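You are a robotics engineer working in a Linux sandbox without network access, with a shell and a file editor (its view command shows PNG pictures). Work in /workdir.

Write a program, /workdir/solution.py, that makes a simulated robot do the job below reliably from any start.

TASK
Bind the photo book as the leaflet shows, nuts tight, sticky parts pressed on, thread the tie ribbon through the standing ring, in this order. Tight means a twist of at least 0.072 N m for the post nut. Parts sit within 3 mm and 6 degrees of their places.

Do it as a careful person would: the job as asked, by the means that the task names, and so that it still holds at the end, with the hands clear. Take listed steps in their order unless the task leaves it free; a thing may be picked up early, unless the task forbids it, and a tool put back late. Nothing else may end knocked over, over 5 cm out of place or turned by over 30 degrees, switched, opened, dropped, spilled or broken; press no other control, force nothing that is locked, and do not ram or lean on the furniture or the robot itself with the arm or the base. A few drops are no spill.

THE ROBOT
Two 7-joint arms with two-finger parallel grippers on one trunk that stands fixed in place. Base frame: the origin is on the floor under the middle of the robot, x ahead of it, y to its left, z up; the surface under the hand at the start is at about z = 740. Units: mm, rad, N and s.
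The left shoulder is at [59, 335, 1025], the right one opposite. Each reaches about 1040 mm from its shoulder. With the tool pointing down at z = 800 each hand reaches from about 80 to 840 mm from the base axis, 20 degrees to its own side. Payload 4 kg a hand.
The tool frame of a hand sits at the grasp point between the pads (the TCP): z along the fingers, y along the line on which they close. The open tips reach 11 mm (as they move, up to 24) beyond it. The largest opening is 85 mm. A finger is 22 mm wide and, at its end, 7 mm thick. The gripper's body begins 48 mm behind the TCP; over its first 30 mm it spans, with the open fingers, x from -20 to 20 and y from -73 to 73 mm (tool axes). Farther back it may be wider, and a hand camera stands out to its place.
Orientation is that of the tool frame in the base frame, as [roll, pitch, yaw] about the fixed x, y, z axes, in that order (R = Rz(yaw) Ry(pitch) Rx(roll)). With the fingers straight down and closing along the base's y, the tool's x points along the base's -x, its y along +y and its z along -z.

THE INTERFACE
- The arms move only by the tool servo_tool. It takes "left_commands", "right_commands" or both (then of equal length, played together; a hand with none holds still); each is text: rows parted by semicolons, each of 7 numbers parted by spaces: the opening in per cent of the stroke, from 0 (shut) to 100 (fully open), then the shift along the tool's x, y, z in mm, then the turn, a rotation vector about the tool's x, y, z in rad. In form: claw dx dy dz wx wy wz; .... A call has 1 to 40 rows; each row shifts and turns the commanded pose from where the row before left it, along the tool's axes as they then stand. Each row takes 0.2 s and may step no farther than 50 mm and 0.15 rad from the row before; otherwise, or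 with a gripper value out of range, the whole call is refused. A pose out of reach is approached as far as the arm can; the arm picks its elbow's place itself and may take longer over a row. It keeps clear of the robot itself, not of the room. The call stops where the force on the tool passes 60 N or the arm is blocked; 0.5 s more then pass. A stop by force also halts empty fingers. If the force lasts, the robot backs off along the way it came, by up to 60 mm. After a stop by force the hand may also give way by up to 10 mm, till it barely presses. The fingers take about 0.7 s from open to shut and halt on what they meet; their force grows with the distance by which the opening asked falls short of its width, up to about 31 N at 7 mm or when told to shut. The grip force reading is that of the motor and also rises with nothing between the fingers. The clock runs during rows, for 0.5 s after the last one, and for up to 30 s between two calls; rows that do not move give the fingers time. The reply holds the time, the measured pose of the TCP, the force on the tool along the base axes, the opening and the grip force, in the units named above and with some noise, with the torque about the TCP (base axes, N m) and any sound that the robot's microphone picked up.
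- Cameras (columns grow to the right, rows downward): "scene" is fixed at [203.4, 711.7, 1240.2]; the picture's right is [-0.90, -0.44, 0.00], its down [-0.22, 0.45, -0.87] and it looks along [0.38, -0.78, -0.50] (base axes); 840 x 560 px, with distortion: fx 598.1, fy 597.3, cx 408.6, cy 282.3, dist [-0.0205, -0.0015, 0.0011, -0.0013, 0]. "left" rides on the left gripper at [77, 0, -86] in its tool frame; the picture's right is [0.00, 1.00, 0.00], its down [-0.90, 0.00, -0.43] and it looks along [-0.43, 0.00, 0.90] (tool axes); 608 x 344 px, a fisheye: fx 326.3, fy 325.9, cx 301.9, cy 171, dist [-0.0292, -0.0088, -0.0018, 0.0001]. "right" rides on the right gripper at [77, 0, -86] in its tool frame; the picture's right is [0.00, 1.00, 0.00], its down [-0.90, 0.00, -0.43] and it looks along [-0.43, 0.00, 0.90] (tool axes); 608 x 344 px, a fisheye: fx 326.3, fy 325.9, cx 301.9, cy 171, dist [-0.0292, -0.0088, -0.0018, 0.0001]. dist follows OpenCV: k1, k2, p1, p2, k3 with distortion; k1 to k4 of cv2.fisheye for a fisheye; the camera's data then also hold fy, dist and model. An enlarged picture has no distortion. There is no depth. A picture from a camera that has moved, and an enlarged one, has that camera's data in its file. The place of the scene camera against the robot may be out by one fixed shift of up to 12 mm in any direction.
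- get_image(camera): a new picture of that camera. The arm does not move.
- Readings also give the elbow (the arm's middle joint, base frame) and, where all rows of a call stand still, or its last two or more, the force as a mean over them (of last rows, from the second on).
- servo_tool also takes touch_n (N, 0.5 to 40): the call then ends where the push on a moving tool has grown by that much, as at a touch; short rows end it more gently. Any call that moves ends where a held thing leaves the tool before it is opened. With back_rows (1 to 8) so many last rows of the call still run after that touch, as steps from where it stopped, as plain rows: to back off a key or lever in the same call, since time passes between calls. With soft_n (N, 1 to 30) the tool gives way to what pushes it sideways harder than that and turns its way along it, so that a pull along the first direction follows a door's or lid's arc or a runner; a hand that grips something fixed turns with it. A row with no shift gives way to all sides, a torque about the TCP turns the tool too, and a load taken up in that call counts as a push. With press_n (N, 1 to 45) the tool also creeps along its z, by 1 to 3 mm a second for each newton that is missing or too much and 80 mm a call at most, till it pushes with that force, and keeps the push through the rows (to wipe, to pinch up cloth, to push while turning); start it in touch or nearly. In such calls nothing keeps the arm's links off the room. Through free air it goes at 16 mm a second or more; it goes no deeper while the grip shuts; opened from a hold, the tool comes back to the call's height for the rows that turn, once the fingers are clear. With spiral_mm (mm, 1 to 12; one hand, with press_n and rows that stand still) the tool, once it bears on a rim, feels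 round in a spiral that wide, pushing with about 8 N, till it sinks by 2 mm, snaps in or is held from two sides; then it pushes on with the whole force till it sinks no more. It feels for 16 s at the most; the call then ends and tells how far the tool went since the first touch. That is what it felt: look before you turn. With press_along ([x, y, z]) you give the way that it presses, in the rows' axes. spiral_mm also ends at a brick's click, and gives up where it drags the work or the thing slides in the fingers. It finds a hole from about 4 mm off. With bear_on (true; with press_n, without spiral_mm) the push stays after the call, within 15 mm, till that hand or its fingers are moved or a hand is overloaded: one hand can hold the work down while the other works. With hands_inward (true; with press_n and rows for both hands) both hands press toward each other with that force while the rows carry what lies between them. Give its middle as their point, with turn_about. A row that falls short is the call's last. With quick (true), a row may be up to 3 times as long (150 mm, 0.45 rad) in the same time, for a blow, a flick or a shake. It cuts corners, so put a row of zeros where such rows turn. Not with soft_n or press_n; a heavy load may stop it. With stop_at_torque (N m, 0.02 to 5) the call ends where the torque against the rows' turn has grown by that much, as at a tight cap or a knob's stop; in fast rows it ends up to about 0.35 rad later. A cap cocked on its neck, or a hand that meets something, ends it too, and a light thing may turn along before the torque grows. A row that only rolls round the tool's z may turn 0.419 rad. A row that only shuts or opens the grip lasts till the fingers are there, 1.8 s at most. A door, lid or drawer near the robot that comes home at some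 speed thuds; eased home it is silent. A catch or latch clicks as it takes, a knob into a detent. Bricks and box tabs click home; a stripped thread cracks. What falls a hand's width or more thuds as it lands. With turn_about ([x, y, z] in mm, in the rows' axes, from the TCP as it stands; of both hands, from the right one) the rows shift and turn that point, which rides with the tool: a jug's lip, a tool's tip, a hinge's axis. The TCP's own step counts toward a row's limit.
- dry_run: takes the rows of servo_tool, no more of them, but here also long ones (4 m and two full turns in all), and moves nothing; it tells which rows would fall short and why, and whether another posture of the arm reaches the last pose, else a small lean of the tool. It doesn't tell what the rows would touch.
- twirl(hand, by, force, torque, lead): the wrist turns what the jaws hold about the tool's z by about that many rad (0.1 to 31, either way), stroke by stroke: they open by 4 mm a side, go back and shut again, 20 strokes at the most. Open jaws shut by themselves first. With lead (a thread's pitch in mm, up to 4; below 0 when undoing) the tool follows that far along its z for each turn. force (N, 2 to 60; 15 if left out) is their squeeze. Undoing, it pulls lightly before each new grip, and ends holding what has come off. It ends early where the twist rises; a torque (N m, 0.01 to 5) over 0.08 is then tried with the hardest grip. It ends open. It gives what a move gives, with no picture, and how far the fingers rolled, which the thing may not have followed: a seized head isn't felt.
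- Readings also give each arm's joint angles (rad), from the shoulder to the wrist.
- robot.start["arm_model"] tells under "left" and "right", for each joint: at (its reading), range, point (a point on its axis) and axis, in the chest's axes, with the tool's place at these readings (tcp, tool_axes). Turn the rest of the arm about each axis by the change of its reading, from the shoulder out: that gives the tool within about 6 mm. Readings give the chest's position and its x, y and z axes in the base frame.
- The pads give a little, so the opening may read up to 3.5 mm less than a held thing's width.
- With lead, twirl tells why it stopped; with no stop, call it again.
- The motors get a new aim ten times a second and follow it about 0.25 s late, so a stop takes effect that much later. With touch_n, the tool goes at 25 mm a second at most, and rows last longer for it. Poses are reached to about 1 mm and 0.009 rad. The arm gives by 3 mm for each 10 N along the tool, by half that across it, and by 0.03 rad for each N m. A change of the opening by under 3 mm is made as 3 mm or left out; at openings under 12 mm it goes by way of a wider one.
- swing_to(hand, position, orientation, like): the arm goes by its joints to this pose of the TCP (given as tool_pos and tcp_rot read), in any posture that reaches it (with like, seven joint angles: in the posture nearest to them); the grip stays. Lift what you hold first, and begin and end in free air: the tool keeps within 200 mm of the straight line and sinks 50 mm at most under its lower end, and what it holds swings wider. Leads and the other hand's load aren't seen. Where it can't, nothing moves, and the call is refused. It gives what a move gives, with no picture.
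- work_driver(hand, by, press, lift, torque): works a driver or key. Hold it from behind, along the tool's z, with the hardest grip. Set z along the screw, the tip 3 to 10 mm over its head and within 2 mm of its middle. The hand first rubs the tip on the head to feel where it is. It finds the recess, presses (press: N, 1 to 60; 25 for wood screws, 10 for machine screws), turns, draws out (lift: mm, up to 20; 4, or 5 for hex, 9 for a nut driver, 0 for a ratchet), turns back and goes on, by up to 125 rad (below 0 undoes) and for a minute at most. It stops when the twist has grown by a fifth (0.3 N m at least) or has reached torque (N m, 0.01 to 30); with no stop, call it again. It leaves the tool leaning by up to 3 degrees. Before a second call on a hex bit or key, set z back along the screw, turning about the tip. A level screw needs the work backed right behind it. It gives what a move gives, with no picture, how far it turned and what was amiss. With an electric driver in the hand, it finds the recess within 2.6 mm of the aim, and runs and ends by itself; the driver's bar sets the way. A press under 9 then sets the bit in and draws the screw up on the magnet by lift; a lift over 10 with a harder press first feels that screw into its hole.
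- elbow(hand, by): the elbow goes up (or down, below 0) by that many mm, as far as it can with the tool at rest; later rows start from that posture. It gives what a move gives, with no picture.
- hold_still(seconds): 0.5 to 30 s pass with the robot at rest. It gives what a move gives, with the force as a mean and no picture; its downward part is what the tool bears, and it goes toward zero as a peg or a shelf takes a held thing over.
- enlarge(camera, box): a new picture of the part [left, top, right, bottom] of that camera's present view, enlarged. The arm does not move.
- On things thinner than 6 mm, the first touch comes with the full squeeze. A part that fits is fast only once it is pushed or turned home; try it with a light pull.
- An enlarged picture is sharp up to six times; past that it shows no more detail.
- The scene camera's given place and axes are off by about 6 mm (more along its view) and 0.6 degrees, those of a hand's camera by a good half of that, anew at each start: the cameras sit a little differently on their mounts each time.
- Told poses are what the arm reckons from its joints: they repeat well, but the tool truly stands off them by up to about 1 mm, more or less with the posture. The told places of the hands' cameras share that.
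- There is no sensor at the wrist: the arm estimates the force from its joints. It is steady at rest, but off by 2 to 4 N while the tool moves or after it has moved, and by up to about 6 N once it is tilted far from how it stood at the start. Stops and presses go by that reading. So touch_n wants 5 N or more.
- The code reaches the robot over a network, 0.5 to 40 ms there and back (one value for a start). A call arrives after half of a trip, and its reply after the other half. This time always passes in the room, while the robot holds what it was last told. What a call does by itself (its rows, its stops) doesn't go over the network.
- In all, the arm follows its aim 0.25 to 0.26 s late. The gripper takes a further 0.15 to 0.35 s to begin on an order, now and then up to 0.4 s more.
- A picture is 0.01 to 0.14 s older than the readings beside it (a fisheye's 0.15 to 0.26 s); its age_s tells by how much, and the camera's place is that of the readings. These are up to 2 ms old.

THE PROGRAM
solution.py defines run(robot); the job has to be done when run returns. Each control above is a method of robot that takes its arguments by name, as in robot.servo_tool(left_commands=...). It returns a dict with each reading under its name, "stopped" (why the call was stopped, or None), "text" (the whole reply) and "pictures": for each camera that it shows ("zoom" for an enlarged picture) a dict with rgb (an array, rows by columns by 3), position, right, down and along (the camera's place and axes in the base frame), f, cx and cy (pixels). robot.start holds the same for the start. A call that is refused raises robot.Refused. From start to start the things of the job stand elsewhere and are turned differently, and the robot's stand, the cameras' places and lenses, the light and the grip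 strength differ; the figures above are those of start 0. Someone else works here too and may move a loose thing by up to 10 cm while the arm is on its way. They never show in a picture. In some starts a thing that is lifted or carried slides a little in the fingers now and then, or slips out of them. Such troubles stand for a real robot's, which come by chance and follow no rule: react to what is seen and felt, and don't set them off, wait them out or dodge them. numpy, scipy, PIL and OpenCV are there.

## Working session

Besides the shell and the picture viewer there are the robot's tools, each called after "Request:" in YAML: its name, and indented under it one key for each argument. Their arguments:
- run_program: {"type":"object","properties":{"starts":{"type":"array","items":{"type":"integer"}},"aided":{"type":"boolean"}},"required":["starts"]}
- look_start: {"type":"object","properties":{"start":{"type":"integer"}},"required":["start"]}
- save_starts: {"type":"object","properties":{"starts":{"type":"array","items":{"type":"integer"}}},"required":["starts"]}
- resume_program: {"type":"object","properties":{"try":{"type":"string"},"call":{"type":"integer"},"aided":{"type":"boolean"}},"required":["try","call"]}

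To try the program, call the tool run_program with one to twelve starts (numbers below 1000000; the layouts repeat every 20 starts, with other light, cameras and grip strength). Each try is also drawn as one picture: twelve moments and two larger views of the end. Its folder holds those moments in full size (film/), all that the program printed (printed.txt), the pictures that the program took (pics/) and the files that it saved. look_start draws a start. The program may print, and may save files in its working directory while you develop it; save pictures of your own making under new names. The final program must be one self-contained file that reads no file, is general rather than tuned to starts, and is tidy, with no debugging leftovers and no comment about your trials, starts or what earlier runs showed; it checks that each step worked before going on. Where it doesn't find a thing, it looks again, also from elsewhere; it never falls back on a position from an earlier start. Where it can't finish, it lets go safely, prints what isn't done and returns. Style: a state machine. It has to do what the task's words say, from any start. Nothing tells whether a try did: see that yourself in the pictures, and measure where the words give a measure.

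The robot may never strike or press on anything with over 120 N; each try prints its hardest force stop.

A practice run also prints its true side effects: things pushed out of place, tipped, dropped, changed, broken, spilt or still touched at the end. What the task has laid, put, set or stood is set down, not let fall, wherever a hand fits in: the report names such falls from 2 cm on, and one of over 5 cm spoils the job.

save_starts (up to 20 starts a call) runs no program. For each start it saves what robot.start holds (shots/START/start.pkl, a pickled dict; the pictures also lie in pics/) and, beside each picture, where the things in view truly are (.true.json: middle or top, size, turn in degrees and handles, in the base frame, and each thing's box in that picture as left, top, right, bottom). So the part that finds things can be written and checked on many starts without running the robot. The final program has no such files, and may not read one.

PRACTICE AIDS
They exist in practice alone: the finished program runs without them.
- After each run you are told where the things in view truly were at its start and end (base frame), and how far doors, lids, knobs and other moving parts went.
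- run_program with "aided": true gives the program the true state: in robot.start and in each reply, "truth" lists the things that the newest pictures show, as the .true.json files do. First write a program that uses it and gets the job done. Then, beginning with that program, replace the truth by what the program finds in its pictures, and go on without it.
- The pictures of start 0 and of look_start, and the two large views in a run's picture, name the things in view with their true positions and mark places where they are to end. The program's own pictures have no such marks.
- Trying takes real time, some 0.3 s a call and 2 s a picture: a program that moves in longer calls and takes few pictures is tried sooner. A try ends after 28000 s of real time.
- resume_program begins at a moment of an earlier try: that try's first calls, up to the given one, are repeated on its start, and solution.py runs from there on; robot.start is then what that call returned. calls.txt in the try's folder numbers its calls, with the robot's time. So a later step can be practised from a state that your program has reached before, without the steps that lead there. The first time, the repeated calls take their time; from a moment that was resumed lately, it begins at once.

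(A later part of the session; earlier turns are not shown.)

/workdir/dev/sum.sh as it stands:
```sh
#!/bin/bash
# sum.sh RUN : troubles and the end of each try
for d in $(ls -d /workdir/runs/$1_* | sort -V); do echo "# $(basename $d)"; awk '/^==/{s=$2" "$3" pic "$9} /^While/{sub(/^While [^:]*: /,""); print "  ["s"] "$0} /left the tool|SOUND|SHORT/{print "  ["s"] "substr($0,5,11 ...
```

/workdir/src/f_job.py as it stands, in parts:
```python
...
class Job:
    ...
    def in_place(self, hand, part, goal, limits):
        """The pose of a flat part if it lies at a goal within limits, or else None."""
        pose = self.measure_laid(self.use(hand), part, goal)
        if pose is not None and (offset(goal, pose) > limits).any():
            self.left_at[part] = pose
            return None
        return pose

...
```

```bash
cd /workdir; for s in 2 3 8; do echo "## $s"; awk '/BACK_COVER call/{f=1} f' runs/051_start$s/out.txt | head -60 | cut -c1-210; done
```

```text
## 2
== 5 BACK_COVER call 193 t 362.1 pic 36 laid 0 fail 0 18:17:57
    fit [36] measure_jig/back_cover 0.44 [685.6 -45.2 790. ] rpy [  0.   -0.  -90.1] | moved [-0.3  0.3 -0. ] rpy [ 0.  -0.   0.1]
    fit [36] measure_jig/back_cover 0.96 [685.4 -45.2 788.8] rpy [  0.   -0.  -90.1] | moved [-0.  -0.2 -1.2] rpy [ 0.  -0.  -0.1]
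    fit [37] confirm/take 0.96 [575.8 -10.5 752.3] rpy [  0.1  -0.2 -90.7] | moved [-0.2 -0.4  0. ] rpy [0. 0. 0.]
    jaws right t 378.6 18:18:12 [576.   30.4 790. ] F [-1.2, -0.2, 1.3] w 42.5 g 18.8
    fit [38] regauge/put_between_guides 0.71 [685.2 -45.6 809. ] rpy [ -0.3  -0.5 -90.2] | moved [-0.3  0.  -0.7] rpy [ 0.  -0.6  0.1]
    fit [38] regauge/put_between_guides 0.69 [685.2 -45.7 809.3] rpy [ -0.3  -0.2 -90.2] | moved [ 0.8  0.  -0.5] rpy [ 0.  -0.2  0.1]
    jaws right t 391.2 18:18:23 [685.8  -4.6 831.8] F [0.3, 0.8, 1.6] w 54.4 g 0.1
    fit [39] measure_laid/in_place 0.95 [685.5 -44.8 790.1] rpy [  0.   -0.1 -90.1] | moved [-0.3  0.1  0.1] rpy [ 0.  -0.1 -0. ]
    off [-0.3  0.1  0.1] rpy [ 0.  -0.1 -0. ]
== 6 PRESS_COVER call 220 t 396.8 pic 40 laid 0 fail 0 18:18:28
    fit [40] measure_laid/book 0.84 [685.7 -45.6 789.1] rpy [ -0.9  -0.6 -90.2] | moved [ 0.4  0.3 -0.9] rpy [-0.9 -0.6 -0. ]
== 7 RING call 224 t 400.2 pic 41 laid 0 fail 0 18:18:32
    jaws right t 413.2 18:18:43 [583.2 -86.4 780.9] F [-1.0, 0.1, 2.2] w 1.9 g 26.6
    STOP play/go/lower/push touch [686.2, -79.6, 821.7] [-0.1, 1.0, 2.8]
    push right t 443.4 18:19:33 [686.  -79.9 821.1] F [0.5, 0.8, 1.0] w 1.9 g 26.4
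    jaws right t 445.1 18:19:34 [686.  -79.9 821. ] F [0.4, 0.8, 0.5] w 15.9 g 0.0
    body [42, 43, 44] measure_ring/inspect 0.72 [685.9 -79.7 793.3] rpy [  2.5  -5.6 179. ] tilt 6 0.4s
    off [0.1 0.3 0. ] rpy [ 0.   0.  -0.6]
== 8 RIBBON call 271 t 480.7 pic 45 laid 0 fail 0 18:19:59
    ends 45 [(array([-16., 126.]), 0, np.float64(0.0)), (array([ 16., 116.]), 0, np.float64(0.0))] 24 0.4s
    pinch [ 16. 116.] lean 15
    STOP play/go/lower/pinch_up touch [806.4, -61.5, 766.5] [0.2, 1.7, 1.5]
    ribbon [46, 47, 48] survey/free_end 0
    jaws right t 536.6 18:20:50 [791.6 -85.3 769.2] F [-0.7, 1.0, 1.4] w 15.9 g 0.0
    ends 49 [(array([-16., 128.]), 0, np.float64(0.0)), (array([ 14., 115.]), -16, np.float64(0.0))] 29 0.3s
    pinch [-16. 128.] lean 20
    STOP play/go/lower/pinch_up touch [815.6, -28.4, 766.6] [-0.7, 0.8, 1.9]
    ribbon [50, 51, 52] survey/free_end 4270 [-29.02   1.47   5.14] [-2.02 10.47 16.14]
    through root [ 4.2  -1.96  0.28] tip [26.4  -1.07 -3.12] droop 9
    ribbon [53, 54, 55] survey/insert 4695 [-0.66 -1.55 -7.66] [25.34  6.45  4.84]
    over lean 0 [12.59  2.07 -0.52] corner [-3.66  2.55  1.64]
    STOP play/go/hand_over/hand_over touch [646.8, -81.2, 822.7] [0.9, 0.3, 1.3]
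    jaws left t 589.1 18:22:08 [644.3 -81.4 820.8] F [-2.4, 0.0, 1.0] w 21.8 g 0.3
    jaws right t 602.3 18:22:29 [789.2  -5.4 770. ] F [0.7, 2.1, 0.6] w 15.9 g 0.0
While threading the ribbon: the fingers meet something before the standing ring.
    jaws right t 611.7 18:22:37 [789.   -5.6 814.6] F [0.7, 2.1, -1.0] w 24.1 g 0.0
== 9 RIBBON call 359 t 613.4 pic 56 laid 0 fail 1 18:22:38
    ribbon [56, 57] check/ribbon 0
    ribbon [56, 57] check/ribbon 0
    ribbon [56, 57] check/ribbon 0
    ends 58 [(array([-41.,  96.]), -18, np.float64(1.94))] 27 0.2s
    pinch [ 6. 93.] lean 15
    STOP play/go/lower/pinch_up touch [783.0, -52.6, 766.5] [0.2, 0.7, 1.5]
    jaws right t 676.4 18:23:37 [829.8 -25.9 770. ] F [0.6, 0.7, 1.0] w 17.0 g 0.0
    ends 59 [(array([-39.,  94.]), -31, np.float64(3.7)), (array([ 14., 108.]), -22, np.float64(0.0))] 18 0.3s
    pinch [ 14. 108.] lean 17
    STOP play/go/lower/pinch_up touch [796.3, -61.2, 766.7] [-0.3, -0.2, 1.0]
    ribbon [60, 61, 62] survey/free_end 4262 [-28.62   2.05   4.94] [-3.62 11.05 14.44]
    through root [ 4.2   0.31 -0.89] tip [24.14 -0.32 -4.21] droop 9
    ribbon [63, 64, 65] survey/insert 3693 [-0.82 -4.79 -3.26] [22.18  3.21  5.74]
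    over lean 0 [12.4  -1.89  0.72] corner [-3.72 -0.69  3.54]
    STOP play/go/hand_over/hand_over touch [650.0, -78.9, 822.1] [-1.0, 0.5, 0.7]
    jaws left t 730.4 18:24:49 [649.8 -78.4 821.9] F [-1.1, 0.0, 1.7] w 21.8 g 0.0
    jaws right t 743.4 18:25:07 [791.3 -84.6 769.5] F [0.6, 0.2, 1.0] w 15.9 g 0.0
While threading the ribbon: the fingers meet something before the standing ring.
    jaws right t 752.8 18:25:12 [791.4 -84.4 814.1] F [-0.8, 1.1, -0.4] w 24.1 g 0.0
== 10 RIBBON call 445 t 754.5 pic 66 laid 0 fail 2 18:25:13
    ribbon [66, 67] check/ribbon 0
    ribbon [66, 67] check/ribbon 0
## 3
== 4 BACK_COVER call 154 t 283.1 pic 28 laid 0 fail 0 18:17:11
    fit [28] measure_jig/back_cover 0.94 [584.3  56.6 790. ] rpy [  0.   -0.  -89.7] | moved [ 0.3 -0.  -0. ] rpy [ 0. -0. -0.]
    fit [28] measure_jig/back_cover 0.98 [584.3  56.6 789.5] rpy [  0.   -0.  -89.7] | moved [-0.   0.  -0.5] rpy [ 0. -0.  0.]
    fit [29] confirm/take 0.98 [473.5  91.  752.4] rpy [  0.   -0.1 -90.8] | moved [ 0.6 -0.2 -0. ] rpy [ 0.  0. -0.]
    jaws right t 311.4 18:17:33 [474.  134.9 790.9] F [0.4, -2.1, 0.8] w 42.5 g 37.1
    fit [30] regauge/put_between_guides 0.90 [583.6  55.2 810.1] rpy [  0.2   0.3 -89.5] | moved [ 0.4 -0.4 -0.4] rpy [0.  0.3 0.3]
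    fit [30] regauge/put_between_guides 0.90 [583.6  55.2 810.1] rpy [  0.2   0.4 -89.5] | moved [-0.1 -0.4 -0.4] rpy [0.  0.3 0.3]
    jaws right t 324.7 18:17:46 [584.8 100.5 831. ] F [-1.2, -1.5, 0.0] w 55.2 g 0.1
    fit [31] measure_laid/in_place 0.85 [584.8  56.6 790.2] rpy [  0.1  -0.1 -89.6] | moved [0.  0.5 0.2] rpy [ 0.1 -0.1  0. ]
    off [0.  0.5 0.2] rpy [ 0.1 -0.1  0. ]
== 5 PRESS_COVER call 183 t 340.9 pic 32 laid 0 fail 0 18:17:57
    fit [32] measure_laid/book 0.82 [584.8  56.2 789.7] rpy [  1.1  -0.2 -89.6] | moved [ 0.4  0.5 -0.3] rpy [ 1.1 -0.2  0. ]
== 6 RING call 187 t 344.1 pic 33 laid 0 fail 0 18:18:00
    jaws right t 357.5 18:18:10 [480.7  13.9 779.3] F [-0.9, 0.5, -1.1] w 2.0 g 32.1
    STOP play/go/lower/push touch [584.9, 22.3, 820.0] [0.2, -2.3, 0.1]
    push right t 389.0 18:19:01 [584.2  22.1 819.8] F [-0.5, -0.4, 2.9] w 2.0 g 32.5
    jaws right t 390.8 18:19:03 [584.2  22.1 820.1] F [-1.5, -0.4, 2.0] w 16.1 g 0.1
    body [34, 35, 36] measure_ring/inspect 0.77 [584.2  21.8 792. ] rpy [   0.3   -5.1 -179.3] tilt 5 0.6s
    off [ 0.4 -0.8  0. ] rpy [0.  0.  0.4]
== 7 RIBBON call 234 t 426.9 pic 37 laid 0 fail 0 18:19:29
    ends 37 [(array([-14., 127.]), 1, np.float64(0.0)), (array([ 18., 117.]), 1, np.float64(0.0))] 24 0.2s
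    pinch [ 18. 117.] lean 0
    STOP play/go/lower/pinch_up touch [711.8, 39.6, 764.2] [0.8, 1.4, 0.2]
    ribbon [38, 39, 40] survey/free_end 1441 [-44.24 -11.13  -1.46] [-27.74   0.37  13.54]
    through root [ 4.47 -2.59 -0.9 ] tip [ 17.51 -10.45 -11.57] droop 35
    ribbon [41, 42, 43] survey/insert 0
    STOP play/go/move/insert stopped in row 10 (left hand): the held thing left the tool; the commanded pose is now the measured one [643.0, 22.1, 841.0] [0.5, -0.2, -0.1]
    jaws left t 505.5 18:21:12 [696.2  17.3 768.1] F [2.9, 1.4, 0.6] w 16.1 g 0.1
While threading the ribbon: the left arm was stopped on its way.
    jaws left t 523.7 18:21:24 [696.5  17.2 813.2] F [3.1, 1.2, 0.2] w 24.0 g 0.1
== 8 RIBBON call 290 t 525.4 pic 44 laid 0 fail 1 18:21:25
    ribbon [44, 45] check/ribbon 0
    ribbon [44, 45] check/ribbon 0
    ribbon [44, 45] check/ribbon 0
    ends 46 [(array([50., 61.]), 48, np.float64(3.4)), (array([-14., 129.]), 5, np.float64(0.0)), (array([41., 48.]), 15, np.float64(1.94))] 30 0.2s
    pinch [-14. 129.] lean 0
    STOP play/go/lower/pinch_up touch [725.0, 72.4, 764.1] [1.1, 2.3, 0.7]
    ribbon [47, 48, 49] survey/free_end 4801 [-45.29  -7.06  -0.17] [-18.79   1.44  13.83]
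    through root [ 4.42 -1.5  -1.9 ] tip [25.2  -0.49 -9.88] droop 21
    ribbon [50, 51, 52] survey/insert 3369 [-0.36 -4.39 -4.08] [25.14  4.11  6.42]
    over lean -14 [12.32  0.97  1.8 ] corner [-3.46  1.47  3.42]
    STOP play/go/hand_over/hand_over touch [550.1, 20.5, 822.0] [0.8, -2.4, -1.4]
    jaws right t 608.0 18:23:13 [549.9  20.5 822. ] F [2.1, -2.0, 0.6] w 22.0 g 0.4
    jaws left t 622.2 18:23:37 [695.6  97.7 769.1] F [2.3, 0.8, -0.2] w 16.1 g 0.0
While threading the ribbon: the fingers meet something before the standing ring.
    jaws left t 635.0 18:23:44 [695.7  97.7 814.4] F [0.2, 1.1, -0.6] w 24.0 g 0.1
== 9 RIBBON call 357 t 636.8 pic 53 laid 0 fail 2 18:23:45
    ribbon [53, 54] check/ribbon 0
    ribbon [53, 54] check/ribbon 0
    ribbon [53, 54] check/ribbon 0
    ends 55 [(array([-40.,  94.]), 2, np.float64(1.04))] 25 0.2s
    pinch [-40.  94.] lean 0
    STOP play/go/lower/pinch_up touch [690.0, 97.9, 764.8] [1.4, 1.4, 1.0]
    ribbon [56, 57, 58] survey/free_end 5459 [-44.12  -4.75  -6.85] [-25.12   2.25  12.65]
    through root [ 4.43 -1.25 -4.34] tip [ 17.89  -0.41 -15.26] droop 39
    ribbon [59, 60, 61] survey/insert 4013 [-0.32 -4.1  -8.65] [20.68  3.4   6.35]
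    over lean -14 [12.36  0.31 -3.24] corner [-3.32  0.9   5.35]
    STOP play/go/hand_over/hand_over touch [549.1, 20.8, 822.5] [-1.2, -2.0, 0.5]
    jaws right t 720.9 18:25:23 [549.3  21.3 822.1] F [-0.1, -3.0, 2.6] w 22.0 g 0.3
    jaws left t 734.7 18:25:47 [695.2  97.  766.9] F [0.8, -0.8, -1.3] w 16.1 g 0.1
## 8
== 4 BACK_COVER call 156 t 297.8 pic 28 laid 0 fail 0 18:17:23
    fit [28] measure_jig/back_cover 0.94 [684.8  55.4 790. ] rpy [  0.    0.  -90.2] | moved [-0.2 -0.2 -0. ] rpy [0. 0. 0.]
    fit [28] measure_jig/back_cover 0.95 [684.8  55.4 789.7] rpy [  0.    0.  -90.2] | moved [-0.  -0.  -0.3] rpy [ 0.  0. -0.]
    fit [29] confirm/take 0.99 [574.8  91.8 753.4] rpy [ -0.    0.1 -90.8] | moved [-0.2 -0.1  0. ] rpy [ 0.  0. -0.]
    jaws right t 314.2 18:17:37 [574.8 127.7 790. ] F [1.6, 1.2, 0.6] w 42.3 g 21.2
    STOP play/go/move/carry stopped in row 6 (right hand): the held thing left the tool; the commanded pose is now the measured one [684.5, 90.6, 846.8] [1.4, 0.7, 0.9]
While laying the back cover in the jig: the right arm was stopped on its way.
    jaws right t 319.1 18:17:41 [684.2  90.2 847.1] F [0.9, 0.6, 0.6] w 42.8 g 0.2
== 5 BACK_COVER call 172 t 320.8 pic 30 laid 0 fail 1 18:17:43
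    fit [30] measure_jig/back_cover 0.90 [685.   55.2 790. ] rpy [  0.    0.  -90.2] | moved [ 0.2  0.2 -0. ] rpy [ 0.  0. -0.]
    fit [30] measure_jig/back_cover 0.93 [685.   55.2 789.5] rpy [  0.    0.  -90.2] | moved [-0.   0.  -0.5] rpy [ 0.  0. -0.]
    fit [31] measure_laid/in_place 0.61 [685.2  55.  789.7] rpy [ -0.2   0.6 -90.1] | moved [ 0.2 -0.8 -0.3] rpy [-0.2  0.6  0.2]
    off [ 0.2  0.2 -0.3] rpy [-0.2  0.6  0.2]
== 6 PRESS_COVER call 179 t 327.4 pic 32 laid 0 fail 0 18:17:49
    fit [32] measure_laid/book 0.66 [685.2  54.7 789.9] rpy [ -0.1   0.7 -90.1] | moved [ 0.5 -0.8 -0.1] rpy [-0.1  0.7  0.1]
== 7 RING call 183 t 330.7 pic 33 laid 0 fail 0 18:17:53
    jaws right t 346.8 18:18:05 [582.3  14.8 782.1] F [-0.7, -0.1, 1.1] w 2.0 g 21.5
    STOP play/go/lower/push touch [684.7, 20.5, 818.4] [0.0, 0.9, 1.5]
    push right t 379.4 18:18:58 [683.9  20.8 817.7] F [0.1, 0.2, 0.1] w 2.0 g 21.8
    jaws right t 381.5 18:19:00 [683.9  20.8 817.7] F [0.2, 0.3, 0.2] w 16.0 g 0.1
    body [34, 35, 36] measure_ring/inspect 0.90 [684.6  21.  790. ] rpy [-0.1  0.1 89.8] tilt 0 0.5s
    off [-0.3 -0.5  0. ] rpy [ 0.  0. -0.]
== 8 RIBBON call 230 t 417.5 pic 37 laid 0 fail 0 18:19:26
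    ends 37 [(array([-16., 126.]), 1, np.float64(0.0)), (array([ 16., 116.]), 1, np.float64(0.0))] 20 0.4s
    pinch [-16. 126.] lean 16
    STOP play/go/lower/pinch_up touch [815.2, 71.1, 766.4] [-1.8, -0.3, 2.4]
    STOP play/go/pinch_up/pinch_up stopped in row 6 (left hand): the held thing left the tool; the commanded pose is now the measured one [813.1, 70.1, 778.8] [-1.1, -0.5, 0.1]
    ribbon [38, 39, 40] survey/free_end 0
    jaws left t 484.6 18:20:21 [791.5  95.3 769. ] F [-1.9, 0.6, 1.5] w 16.0 g 0.1
    ends 41 [(array([-14., 124.]), 17, np.float64(0.0)), (array([ 16., 119.]), 0, np.float64(0.0))] 27 0.3s
    pinch [ 16. 119.] lean 17
    STOP play/go/lower/pinch_up touch [806.8, 38.9, 766.6] [-2.1, 1.5, 2.2]
    ribbon [42, 43, 44] survey/free_end 6130 [-29.06 -13.08   4.24] [-0.06 -1.58 17.74]
    through root [ 4.02  1.44 -0.08] tip [27.69  0.78 -4.17] droop 10
    ribbon [45, 46, 47] survey/insert 5456 [ -1.38  -5.98 -13.66] [18.62  7.02  5.84]
    over lean 4 [12.06  3.48 -8.75] corner [-4.38 -1.98  2.14]
    STOP play/go/hand_over/hand_over touch [645.3, 17.6, 821.2] [-2.8, -3.5, -0.5]
    jaws right t 539.5 18:21:40 [644.9  17.5 820.1] F [-2.9, -3.6, -0.4] w 21.9 g 0.0
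    jaws left t 552.5 18:22:00 [788.8  14.7 770.5] F [-2.6, -0.4, -0.8] w 16.0 g 0.1
While threading the ribbon: the fingers meet something before the standing ring.
    jaws left t 562.5 18:22:07 [789.3  14.9 815.4] F [-0.9, -0.4, 0.6] w 24.0 g 0.0
== 9 RIBBON call 320 t 564.3 pic 48 laid 0 fail 1 18:22:08
    ribbon [48, 49] check/ribbon 0
    ribbon [48, 49] check/ribbon 367 [14.5 -8.  -9.5] [16.   8.  -5.5]
    ribbon [48, 49] check/ribbon 0
    ends 50 [(array([-14., 124.]), 23, np.float64(0.0))] 28 0.3s
    pinch [-14. 124.] lean 20
    STOP play/go/lower/pinch_up touch [810.9, 70.2, 766.7] [-2.3, 0.7, 2.9]
    ribbon [51, 52, 53] survey/free_end 6603 [-28.71 -13.09  -1.84] [-4.71 -3.09 15.16]
    through root [ 4.26 -0.7  -1.42] tip [23.04  1.33 -8.7 ] droop 21
    ribbon [54, 55, 56] survey/insert 4116 [ -0.34  -6.15 -14.94] [20.16  2.35  6.56]
    over lean 4 [12.11 -3.52 -8.85] corner [-3.44  0.85  3.36]
    STOP play/go/hand_over/hand_over touch [651.1, 24.6, 821.7] [-5.3, -4.5, 3.6]
    jaws right t 649.4 18:23:45 [650.9  24.2 821.6] F [-4.7, -3.7, 4.3] w 21.9 g 0.0
    jaws left t 663.0 18:24:07 [791.7  95.3 768.9] F [-1.0, 0.0, 0.7] w 16.0 g 0.0
While threading the ribbon: the fingers meet something before the standing ring.
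    jaws left t 675.2 18:24:16 [789.   96.3 813.3] F [-0.3, 0.9, 0.0] w 24.0 g 0.1
== 10 RIBBON call 388 t 677.0 pic 57 laid 0 fail 2 18:24:17
    ribbon [57, 58] check/ribbon 1 [-14.5   6.5 -14. ] [-14.5   6.5 -14. ]
    ribbon [57, 58] check/ribbon 7 [14.5 -5.5 -6. ] [14.5 -3.  -5.5]
```

```bash
cd /workdir
awk '/PARK_COVER call/{f=1} /RIBBON call/{f=0} f' runs/051_start15/out.txt | cut -c1-200; head -30 dev/x8.py; python dev/vm.py 051_start15 6 330 14:38
```

```text
== 2 PARK_COVER call 66 t 99.8 pic 14 laid 0 fail 0 18:15:02
    body [15, 16, 17] measure_cover/inspect 0.88 [ 525.1 -363.   753.6] rpy [   6.3    5.  -133.8] tilt 8 0.2s
    fit [15, 16, 17] measure_cover/inspect 0.93 [ 525.2 -362.8  753.7] rpy [   5.4    5.6 -133.8] | moved [-0.1 -0.1  0.1] rpy [-0.9  0.6 -0.1]
    hind [15, 16, 17] best 0 [0.9] 5.3s
    fit [18] confirm/take 0.96 [ 525.3 -362.7  753.7] rpy [   5.4    5.6 -133.8] | moved [-0.1 -0.  -0. ] rpy [ 0. -0. -0.]
    jaws right t 152.9 18:15:48 [ 550.4 -330.9  795.8] F [-0.9, 1.5, 1.3] w 42.3 g 18.3
    STOP play/go/lower/set_down touch [523.9, 85.0, 792.1] [-1.4, 0.7, 2.8]
    jaws right t 165.9 18:16:00 [523.9  85.  792.1] F [-1.2, 0.7, 2.4] w 52.5 g 0.1
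    fit [19] measure_laid/in_place 0.95 [524.   40.9 753.6] rpy [ -0.1   0.  -89.3] | moved [-0.5 -0.3  1.6] rpy [-0.1  0.   0.6]
    off [-0.5 -0.3  1.6] rpy [-0.1  0.   0.6]
== 3 PARK_RING call 104 t 171.8 pic 20 laid 0 fail 0 18:16:05
    body [21, 22, 23] measure_ring/inspect 0.93 [ 641.6 -205.   757.5] rpy [  0.6  -0.2 -54.2] tilt 1 0.3s
    hind [21, 22, 23] best 2 [0.7 0.7 0.9 0.9] 1.5s
    jaws right t 227.6 18:16:48 [ 641.7 -205.8  789.6] F [-1.5, 0.6, 1.0] w 17.8 g 19.1
    STOP play/go/lower/set_down touch [531.8, -37.5, 789.8] [-0.7, 0.0, 2.5]
    jaws right t 240.9 18:17:03 [531.8 -37.5 789.7] F [-0.9, 0.2, 1.4] w 28.0 g 0.1
    body [25, 26, 27] measure_ring/inspect 0.93 [531.1 -36.9 757.6] rpy [ -0.7   7.3 -90.3] tilt 7 0.4s
== 4 BACK_COVER call 156 t 277.1 pic 28 laid 0 fail 0 18:17:29
    fit [28] measure_jig/back_cover 0.73 [634.1   5.5 790. ] rpy [  0.  -0. -90.] | moved [ 0.1 -0.3 -0. ] rpy [ 0. -0. -0.]
    fit [28] measure_jig/back_cover 0.84 [634.1   5.4 789.2] rpy [  0.   -0.  -89.9] | moved [ 0.   0.  -0.8] rpy [0. 0. 0.]
    fit [29] confirm/take 0.98 [524.4  40.9 753.6] rpy [ -0.1   0.  -89.3] | moved [ 0.   0.4 -0. ] rpy [ 0. -0. -0.]
    jaws right t 304.4 18:17:50 [524.2  84.7 792.4] F [0.3, 1.0, 2.5] w 42.3 g 17.4
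    fit [30] regauge/put_between_guides 0.89 [634.3   5.8 809.8] rpy [  0.2   0.1 -90. ] | moved [-0.2 -0.3 -0.2] rpy [ 0.  -0.  -0.1]
    fit [30] regauge/put_between_guides 0.89 [634.3   5.8 809.8] rpy [  0.2   0.1 -90. ] | moved [-0.2 -0.3 -0.2] rpy [ 0.  -0.  -0.1]
    STOP play/go/lower/put_between_guides touch [634.2, 48.5, 838.1] [-0.6, 0.8, 1.3]
While laying the back cover in the jig: the back cover does not go between the guides.
    STOP play/go/lower/set_down touch [524.3, 84.9, 792.4] [-1.4, 0.9, 1.8]
    jaws right t 325.4 18:18:12 [524.3  84.9 792.4] F [-1.1, 0.6, 1.5] w 52.5 g 0.1
== 5 BACK_COVER call 185 t 327.1 pic 31 laid 0 fail 1 18:18:13
    fit [31] measure_jig/back_cover 0.76 [634.1   5.6 790. ] rpy [  0.   -0.  -89.9] | moved [-0.2  0.1 -0. ] rpy [ 0. -0. -0.]
    fit [31] measure_jig/back_cover 0.87 [634.1   5.6 789.2] rpy [  0.   -0.  -89.9] | moved [ 0.   0.  -0.8] rpy [0. 0. 0.]
    fit [32] measure_laid/in_place 0.56 [634.8   5.2 788.7] rpy [  0.2  -0.8 -90. ] | moved [ 0.4 -0.4 -1.3] rpy [ 0.2 -0.8 -0.1]
    off [ 0.4  0.6 -1.3] rpy [ 0.2 -0.8 -0.1]
== 6 PRESS_COVER call 193 t 344.7 pic 33 laid 0 fail 0 18:18:26
    fit [33] measure_laid/book 0.55 [635.2   5.2 789.1] rpy [  0.1  -0.7 -89.9] | moved [-0.7  0.1 -0.9] rpy [ 0.1 -0.7 -0. ]
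== 7 RING call 197 t 348.0 pic 34 laid 0 fail 0 18:18:29
While sticking on the standing ring: the standing ring has moved.
    jaws right t 357.9 18:18:37 [531.1 -37.6 820.8] F [-0.2, 1.0, 1.5] w 23.4 g 0.0
== 8 RING call 205 t 359.6 pic 35 laid 0 fail 1 18:18:38
    body [35, 36, 37] measure_ring/inspect 0.97 [528.9 -41.4 755.4] rpy [ -0.9   0.8 -89.4] tilt 1 0.5s
    jaws right t 412.9 18:19:17 [529.2 -41.7 783.6] F [-0.5, 0.5, 1.0] w 2.1 g 17.1
    STOP play/go/lower/push touch [635.9, -27.8, 817.1] [-0.1, 1.5, 1.4]
    push right t 445.1 18:20:09 [635.8 -28.3 816.5] F [-2.1, 0.0, 0.3] w 2.1 g 17.4
    jaws right t 446.9 18:20:11 [635.7 -28.3 816.5] F [-2.1, -0.2, 0.1] w 16.1 g 0.0
    body [39, 40, 41] measure_ring/inspect 0.99 [635.  -28.3 789.1] rpy [-0.   0.6 90.1] tilt 1 0.4s
    off [-0.5 -0.3  0. ] rpy [0. 0. 0.]
# pinch experiment 2
def _cal(self):
    import random
    giver = self.nearer_hand(apply(self.jig, (34, 0, 0))); other = self.left if giver is self.right else self.right
    self.rest(other)
    P = apply(self.jig, (0, 120, TABLE - JIG_HEIGHT))
    giver.grey = table_grey([giver.watch(P, 100, 250, giver.sign * math.pi)]); other.grey = giver.grey
    trials = [(l, f, o) for l in (0, 12) for f in (8, 30) for o in (0, 0.5, 1.0)]
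    random.Random(int(self.jig[0, 3] * 1000)).shuffle(trials)
    other.opening = 0; other.travel(other.viewpoint(P + (-10, 0, 35), 330, -other.sign * math.radians(60), math.radians(32)))
    for n, (lean, force, opening) in enumerate(trials):
        try:
            view = giver.watch(P, 85, 220, giver.sign * math.pi)
            ends, stretches = ribbon_grips(view, self.jig, 23)
            loc = lambda e: inverse(self.jig) @ e
            ok = lambda e: abs(wrap(heading(loc(e)) + QUARTER)) < 0.6 and abs(loc(e)[0, 3]) < 50 and 95 < loc(e)[1, 3] < 165
            ends = sorted(filter(ok, ends), key=lambda e: e[1, 3])
            kind = "E" if ends else "S"
            ends = ends or sorted(filter(ok, stretches), key=lambda e: abs(loc(e)[1, 3] - 125))[:1]
            if not ends: print("no ends"); break
            end = ends[n % len(ends)]
            target = end @ corner_at((0, 0, 0), math.radians(lean))
            target = shift(*(0.11 * force * unit((giver.chain.shoulder - place(target)) * (1, 1, 0)))) @ target
            if giver.chain.reach(raised(target, 30)) > UTMOST_REACH: print("reach", lean); continue
            giver.opening = 15
            giver.travel(raised(target, 20)); giver.approach(target, (10, 6))
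            giver.lower(raised(target, -8), 5); state(giver, "touch")
            giver.wait(4, press_n=force); state(giver, "pressed")
            giver.opening = opening
            giver.wait(8, press_n=force); state(giver, "shut"); giver.forget_aim()
```

View /workdir/tmp/a.png

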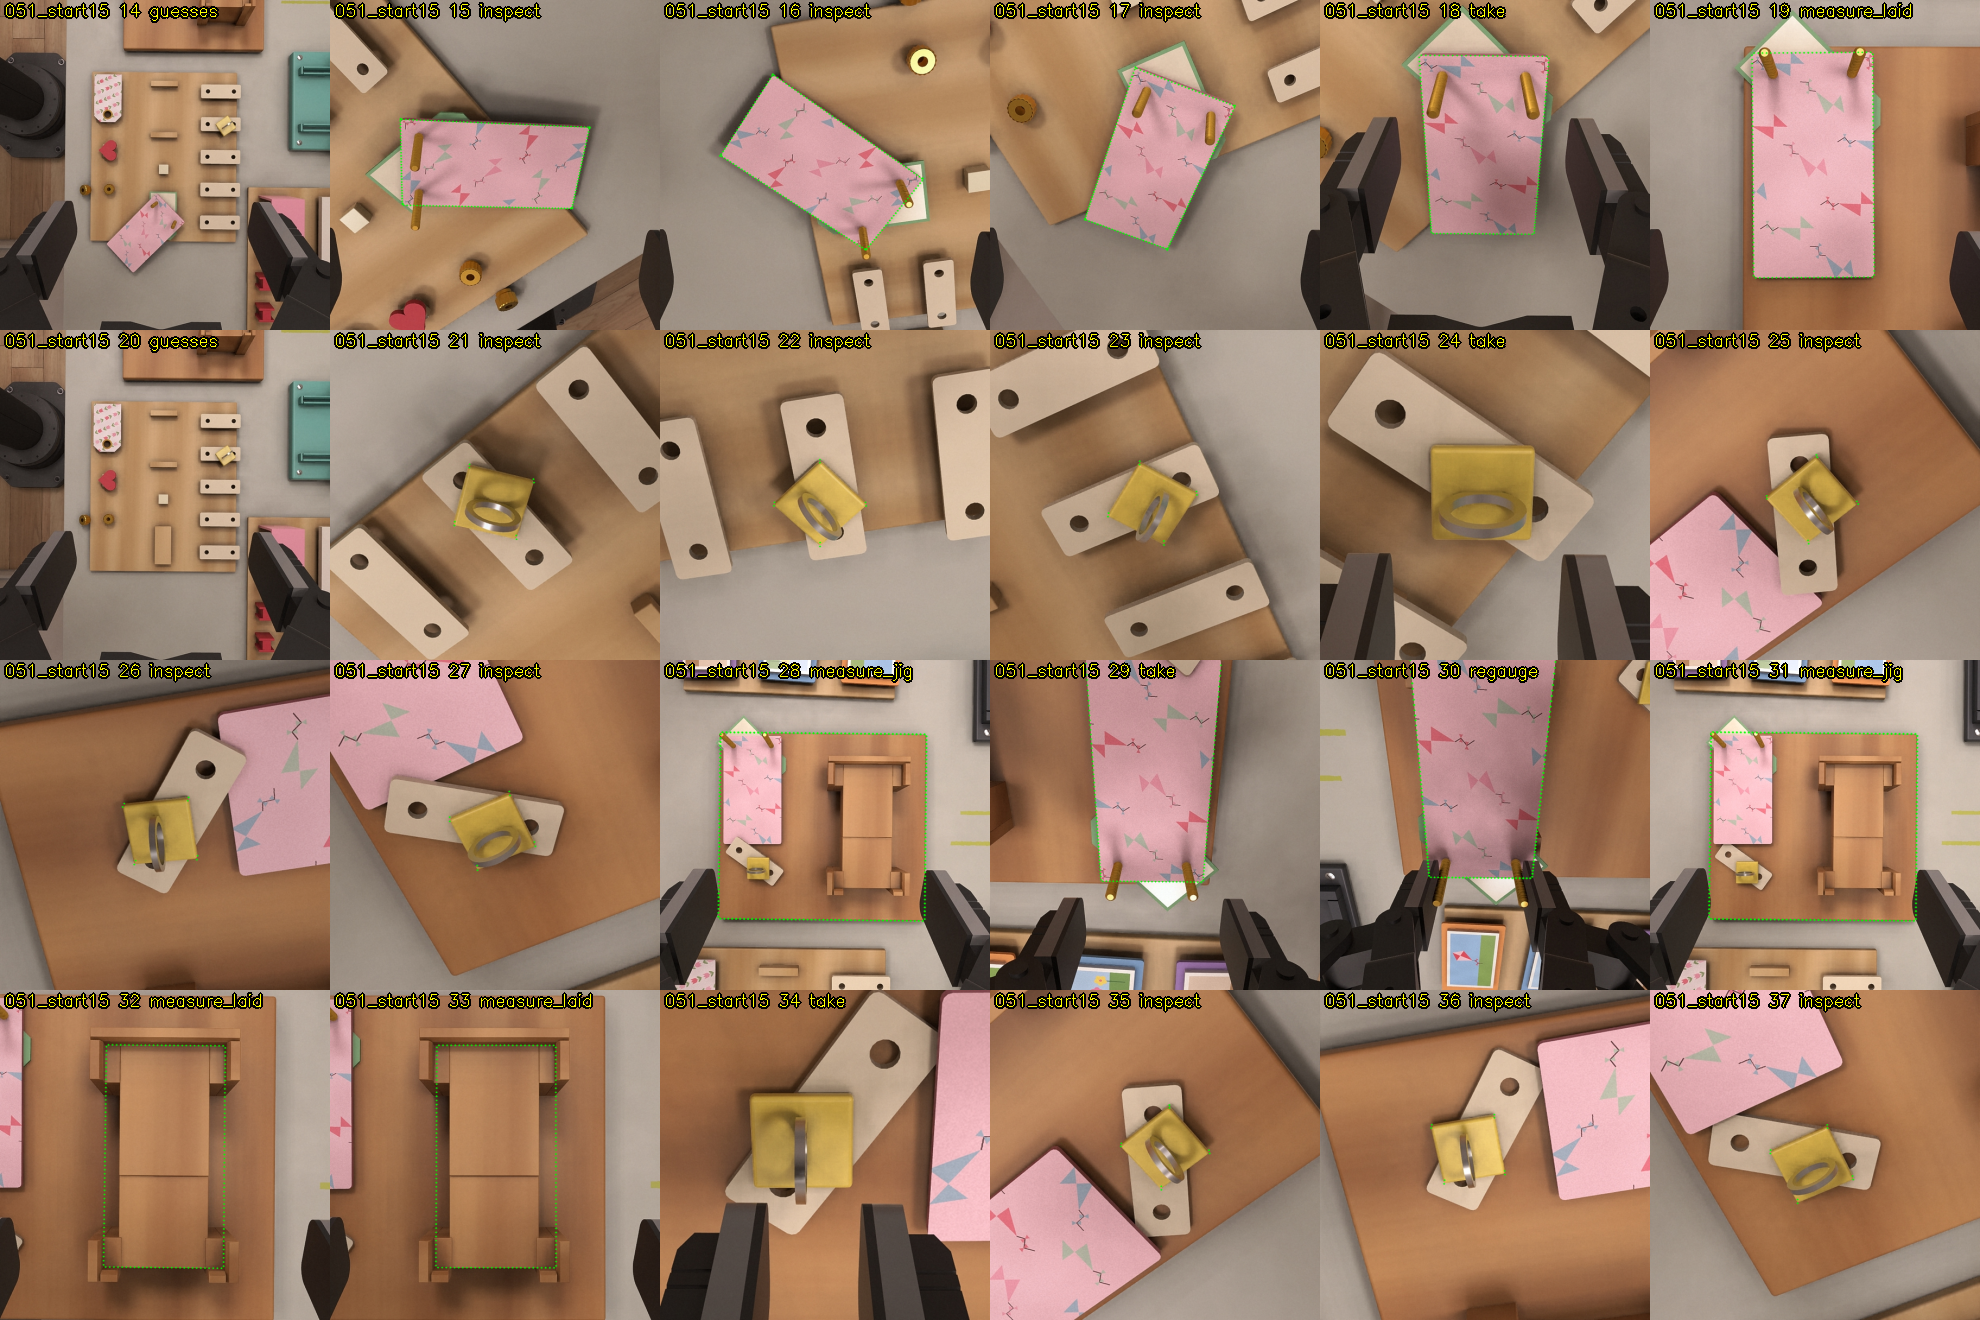

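```bash
cd /workdir; for r in 040 041 042 043 046 049; do dev/sum.sh $r 2>/dev/null | cut -c1-150; done; python dev/vm.py 051_start8,049_start17 6 300 27:33
```

```text
# 040_start5
  [3 PRESS_COVER pic 20] there is nothing to press on.
  [4 PRESS_COVER pic 20] there is nothing to press on.
  [15 SHEET pic 67] STOP play/go/move/travel stopped in row 4 (right hand): the held thing left the tool; the commanded pose is no
  [15 SHEET pic 67] the right arm was stopped on its way.
  [16 SHEET pic 70] the jaws have not closed on the spacer.
  [17 SHEET pic 73] the fingers meet something beside the spacer.
  [18 SHEET pic 76] the jaws have not closed on the spacer.
  [19 SHEET pic 79] the fingers meet something beside the spacer.
  END GIVEN_UP (last 19 SHEET pic 79)
# 041_start5
  [1 SHEET pic 5] the front cover does not lie right.
  [2 SHEET pic 10] the front cover is not to be seen.
  [3 SHEET pic 17] the front cover is not to be seen.
  [4 SHEET pic 23] the front cover is not to be seen.
  [5 SHEET pic 29] the front cover is not to be seen.
  END GIVEN_UP (last 5 SHEET pic 29)
# 042_start1
  [4 PARK_NUT pic 28] the fingers meet something beside the nut.
  [5 PARK_NUT pic 33] the fingers meet something beside the nut.
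  [7 PARK_NUT pic 46] the nut has moved.
  [26 SET_NUT pic 137] the right arm finds no place to look from.
  [27 SET_NUT pic 151] the right arm finds no place to look from.
  [28 SET_NUT pic 162] the right arm finds no place to look from.
  [29 SET_NUT pic 173] the right arm finds no place to look from.
  [30 SET_NUT pic 187] the right arm finds no place to look from.
  END GIVEN_UP (last 30 SET_NUT pic 187)
# 042_start3
  [4 PARK_NUT pic 28] the fingers meet something beside the nut.
  [5 PARK_NUT pic 33] the fingers meet something beside the nut.
  [7 PARK_NUT pic 46] the fingers meet something beside the nut.
  [26 SET_NUT pic 137] the nut is not to be seen.
  [27 SET_NUT pic 158] the nut is not to be seen.
  [28 SET_NUT pic 176] the nut is not to be seen.
  [29 SET_NUT pic 197] the nut is not to be seen.
  [30 SET_NUT pic 218] the nut is not to be seen.
  END GIVEN_UP (last 30 SET_NUT pic 218)
# 042_start4
  [3 PARK_RING pic 20] the standing ring does not stand.
  [4 PARK_RING pic 28] the right arm finds no place to look from.
  [5 PARK_RING pic 39] the right arm finds no place to look from.
  [6 PARK_RING pic 47] the right arm finds no place to look from.
  [7 PARK_RING pic 55] the right arm finds no place to look from.
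  END GIVEN_UP (last 7 PARK_RING pic 55)
# 042_start7
  [4 PARK_NUT pic 28] the nut has moved.
  [7 GREEN_TAG pic 49] the green tag does not lie right.
  [8 GREEN_TAG pic 55] the green tag is not to be seen.
  [9 GREEN_TAG pic 63] the green tag is not to be seen.
  [10 GREEN_TAG pic 71] the green tag is not to be seen.
  [11 GREEN_TAG pic 79] the green tag is not to be seen.
  END GIVEN_UP (last 11 GREEN_TAG pic 79)
# 043_start1
  [7 BACK_COVER pic 50] the back cover does not lie in its place.
  [8 BACK_COVER pic 54] the back cover does not lie in its place.
  [29 RING pic 142] the right arm does not reach its goal.
  [30 RING pic 144] the right arm does not reach its goal.
  [31 RING pic 158] the right arm does not reach its goal.
  [32 RING pic 172] the right arm does not reach its goal.
  [33 RING pic 186] the right arm does not reach its goal.
  END GIVEN_UP (last 33 RING pic 186)
# 043_start2
  [7 BACK_COVER pic 50] the back cover does not lie in its place.
  [9 PRESS_COVER pic 56] the press has not built up.
  [10 PRESS_COVER pic 56] the press has not built up.
  [24 SET_NUT pic 104] SHORT play/go/move/carry left hand out of reach, approached as far as the arm can: row 8 (row 8: joint 4 at it
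  [24 SET_NUT pic 104] the left arm does not reach its goal.
  [24 SET_NUT pic 104] SHORT play/go/let_go/recover left hand out of reach, approached as far as the arm can: row 4 (row 4: joint 4 a
  [25 SET_NUT pic 105] the left arm finds no place to look from.
  [26 SET_NUT pic 105] the left arm finds no place to look from.
  [27 SET_NUT pic 105] the left arm finds no place to look from.
  [28 SET_NUT pic 105] the left arm finds no place to look from.
  END GIVEN_UP (last 28 SET_NUT pic 105)
# 043_start4
  [7 BACK_COVER pic 46] the back cover does not go between the guides.
  [8 BACK_COVER pic 49] the right arm does not reach its goal.
  [27 HEART pic 127] the heart has shifted in the fingers.
  [28 HEART pic 131] the heart has shifted in the fingers.
  [29 HEART pic 138] the heart has shifted in the fingers.
  [30 HEART pic 145] the heart has shifted in the fingers.
  [31 HEART pic 152] the heart has shifted in the fingers.
  END GIVEN_UP (last 31 HEART pic 152)
# 043_start5
  [3 PARK_RING pic 20] STOP play/go/move/set_down stopped in row 5 (right hand): the held thing left the tool; the commanded pose is 
  [3 PARK_RING pic 20] the right arm was stopped on its way.
  [26 HEART pic 120] the heart has shifted in the fingers.
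  [27 HEART pic 124] the heart has shifted in the fingers.
  [29 WHITE_TAG pic 140] STOP play/go/move/take stopped in row 6 (right hand): the held thing left the tool; the commanded pose is now 
  [29 WHITE_TAG pic 140] the right arm was stopped on its way.
  [31 RING pic 151] the right arm does not reach its goal.
  [32 RING pic 153] the right arm does not reach its goal.
  [33 RING pic 167] STOP play/go/move/take stopped in row 6 (right hand): the held thing left the tool; the commanded pose is now 
  [33 RING pic 167] the right arm was stopped on its way.
  [34 RING pic 180] the right arm does not reach its goal.
  [35 RING pic 185] the right arm does not reach its goal.
  END GIVEN_UP (last 35 RING pic 185)
# 043_start7
  [7 BACK_COVER pic 50] the back cover does not go between the guides.
  [8 BACK_COVER pic 53] the back cover does not go between the guides.
  [9 BACK_COVER pic 65] the back cover does not go between the guides.
  [10 BACK_COVER pic 77] the back cover does not go between the guides.
  [11 BACK_COVER pic 84] the back cover does not go between the guides.
  END GIVEN_UP (last 11 BACK_COVER pic 84)
# 043_start18
  [21 SET_NUT pic 102] the posts do not show.
  [21 SET_NUT pic 102] the right arm does not reach its goal.
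  [22 SET_NUT pic 105] the right arm does not reach its goal.
  [23 SET_NUT pic 105] the right arm does not reach its goal.
  [24 SET_NUT pic 122] the right arm does not reach its goal.
  [25 SET_NUT pic 129] the right arm does not reach its goal.
  END GIVEN_UP (last 25 SET_NUT pic 129)
# 046_start1
  [7 RIBBON pic 37] no free end of the right length shows at the fingers.
  [8 RIBBON pic 41] no free end of the right length shows at the fingers.
  [9 RIBBON pic 47] no free end of the right length shows at the fingers.
  [10 RIBBON pic 53] no end of the ribbon is to be seen.
  [11 RIBBON pic 60] no end of the ribbon is to be seen.
  END GIVEN_UP (last 11 RIBBON pic 60)
# 046_start2
  [7 RIBBON pic 37] swing_to was refused: it found no way there; nothing moved.
  [8 RIBBON pic 38] swing_to was refused: it found no way there; nothing moved.
  [9 RIBBON pic 41] no free end of the right length shows at the fingers.
  [10 RIBBON pic 47] swing_to was refused: it found no way there; nothing moved.
  [11 RIBBON pic 50] no free end of the right length shows at the fingers.
  END GIVEN_UP (last 11 RIBBON pic 50)
# 046_start3
  [7 RIBBON pic 37] the ribbon does not run through the standing ring.
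  [8 RIBBON pic 46] no end of the ribbon is to be seen.
  [9 RIBBON pic 53] no end of the ribbon is to be seen.
  [10 RIBBON pic 60] no end of the ribbon is to be seen.
  [11 RIBBON pic 67] no end of the ribbon is to be seen.
  END GIVEN_UP (last 11 RIBBON pic 67)
# 046_start8
  [4 BACK_COVER pic 28] the back cover does not lie in its place.
  [5 BACK_COVER pic 32] the back cover does not lie in its place.
  [6 BACK_COVER pic 40] the back cover does not lie in its place.
  END DONE (last 10 RIBBON pic 61)
# 046_start12
  [7 RIBBON pic 37] the ribbon's end has not come through the standing ring.
  [8 RIBBON pic 44] no free end of the right length shows at the fingers.
  [9 RIBBON pic 50] no free end of the right length shows at the fingers.
  END DONE (last 10 RIBBON pic 56)
# 046_start14
  END DONE (last 7 RIBBON pic 37)
# 049_start0
  [7 RIBBON pic 37] the fingers meet something behind the standing ring.
  [8 RIBBON pic 42] no end of the ribbon can be got hold of.
  [9 RIBBON pic 56] no end of the ribbon can be got hold of.
  [10 RIBBON pic 70] no end of the ribbon can be got hold of.
  [11 RIBBON pic 84] no end of the ribbon can be got hold of.
  END GIVEN_UP (last 11 RIBBON pic 84)
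# 049_start2
  [7 RIBBON pic 37] no end of the ribbon can be got hold of.
  [8 RIBBON pic 49] no end of the ribbon can be got hold of.
  [9 RIBBON pic 63] no end of the ribbon can be got hold of.
  [10 RIBBON pic 77] no end of the ribbon can be got hold of.
  [11 RIBBON pic 91] no end of the ribbon can be got hold of.
  END GIVEN_UP (last 11 RIBBON pic 91)
# 049_start6
  [7 RIBBON pic 37] no end of the ribbon can be got hold of.
  [8 RIBBON pic 49] no end of the ribbon can be got hold of.
  [9 RIBBON pic 63] no end of the ribbon can be got hold of.
  [10 RIBBON pic 77] no end of the ribbon can be got hold of.
  [11 RIBBON pic 91] no end of the ribbon can be got hold of.
  END GIVEN_UP (last 11 RIBBON pic 91)
# 049_start8
  [7 RIBBON pic 37] the ribbon does not run through the standing ring.
  [8 RIBBON pic 51] no free end of the right length shows at the fingers.
  [9 RIBBON pic 57] no end of the ribbon can be got hold of.
  [10 RIBBON pic 71] no end of the ribbon can be got hold of.
  [11 RIBBON pic 85] no end of the ribbon can be got hold of.
  END GIVEN_UP (last 11 RIBBON pic 85)
# 049_start9
  [7 RIBBON pic 37] no end of the ribbon can be got hold of.
  [8 RIBBON pic 49] no end of the ribbon can be got hold of.
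  [9 RIBBON pic 63] no end of the ribbon can be got hold of.
  [10 RIBBON pic 77] no end of the ribbon can be got hold of.
  [11 RIBBON pic 91] no end of the ribbon can be got hold of.
  END GIVEN_UP (last 11 RIBBON pic 91)
# 049_start15
  [4 BACK_COVER pic 28] the back cover does not go between the guides.
  [7 RING pic 34] the standing ring has moved.
  [8 RING pic 35] the standing ring has stuck beside its place.
  [10 RIBBON pic 53] no free end of the right length shows at the fingers.
  [11 RIBBON pic 62] no end of the ribbon can be got hold of.
  [12 RIBBON pic 76] no end of the ribbon can be got hold of.
  [13 RIBBON pic 90] no end of the ribbon can be got hold of.
  [14 RIBBON pic 104] no end of the ribbon can be got hold of.
  END GIVEN_UP (last 14 RIBBON pic 104)
# 049_start17
  [4 BACK_COVER pic 29] STOP play/go/move/carry stopped in row 5 (right hand): the held thing left the tool; the commanded pose is now
  [4 BACK_COVER pic 29] the right arm was stopped on its way.
  [8 RIBBON pic 38] no end of the ribbon can be got hold of.
  [9 RIBBON pic 50] no end of the ribbon can be got hold of.
  [10 RIBBON pic 64] no end of the ribbon can be got hold of.
  [11 RIBBON pic 78] no end of the ribbon can be got hold of.
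  [12 RIBBON pic 92] no end of the ribbon can be got hold of.
  END GIVEN_UP (last 12 RIBBON pic 92)
```

View /workdir/tmp/a.png

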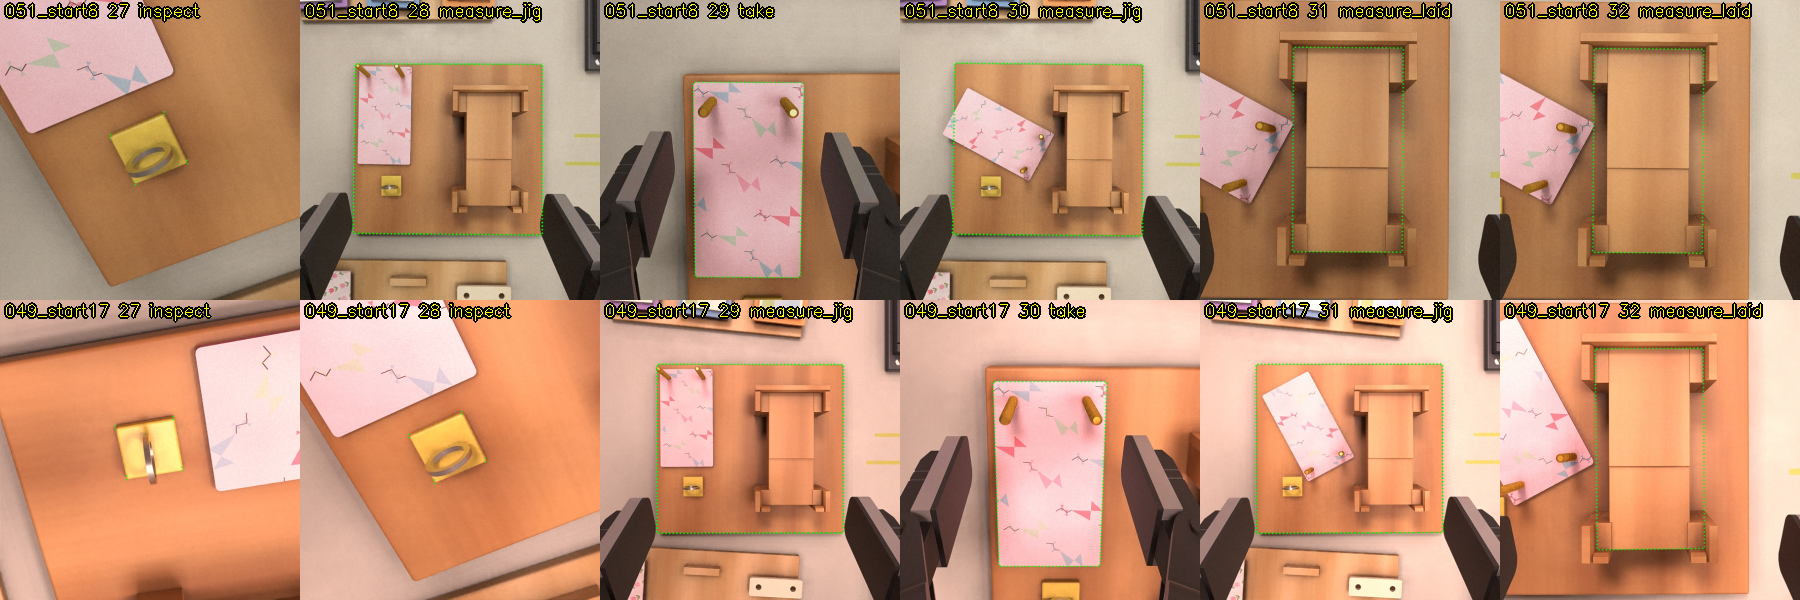

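Request:
save_starts:
  starts: [15,35,55,75]

```text
shots/15: start.pkl, pics/000_scene.true.json, pics/000_right.true.json, pics/000_left.true.json
shots/35: start.pkl, pics/000_scene.true.json, pics/000_right.true.json, pics/000_left.true.json
shots/55: start.pkl, pics/000_scene.true.json, pics/000_right.true.json, pics/000_left.true.json
shots/75: start.pkl, pics/000_scene.true.json, pics/000_right.true.json, pics/000_left.true.json
```

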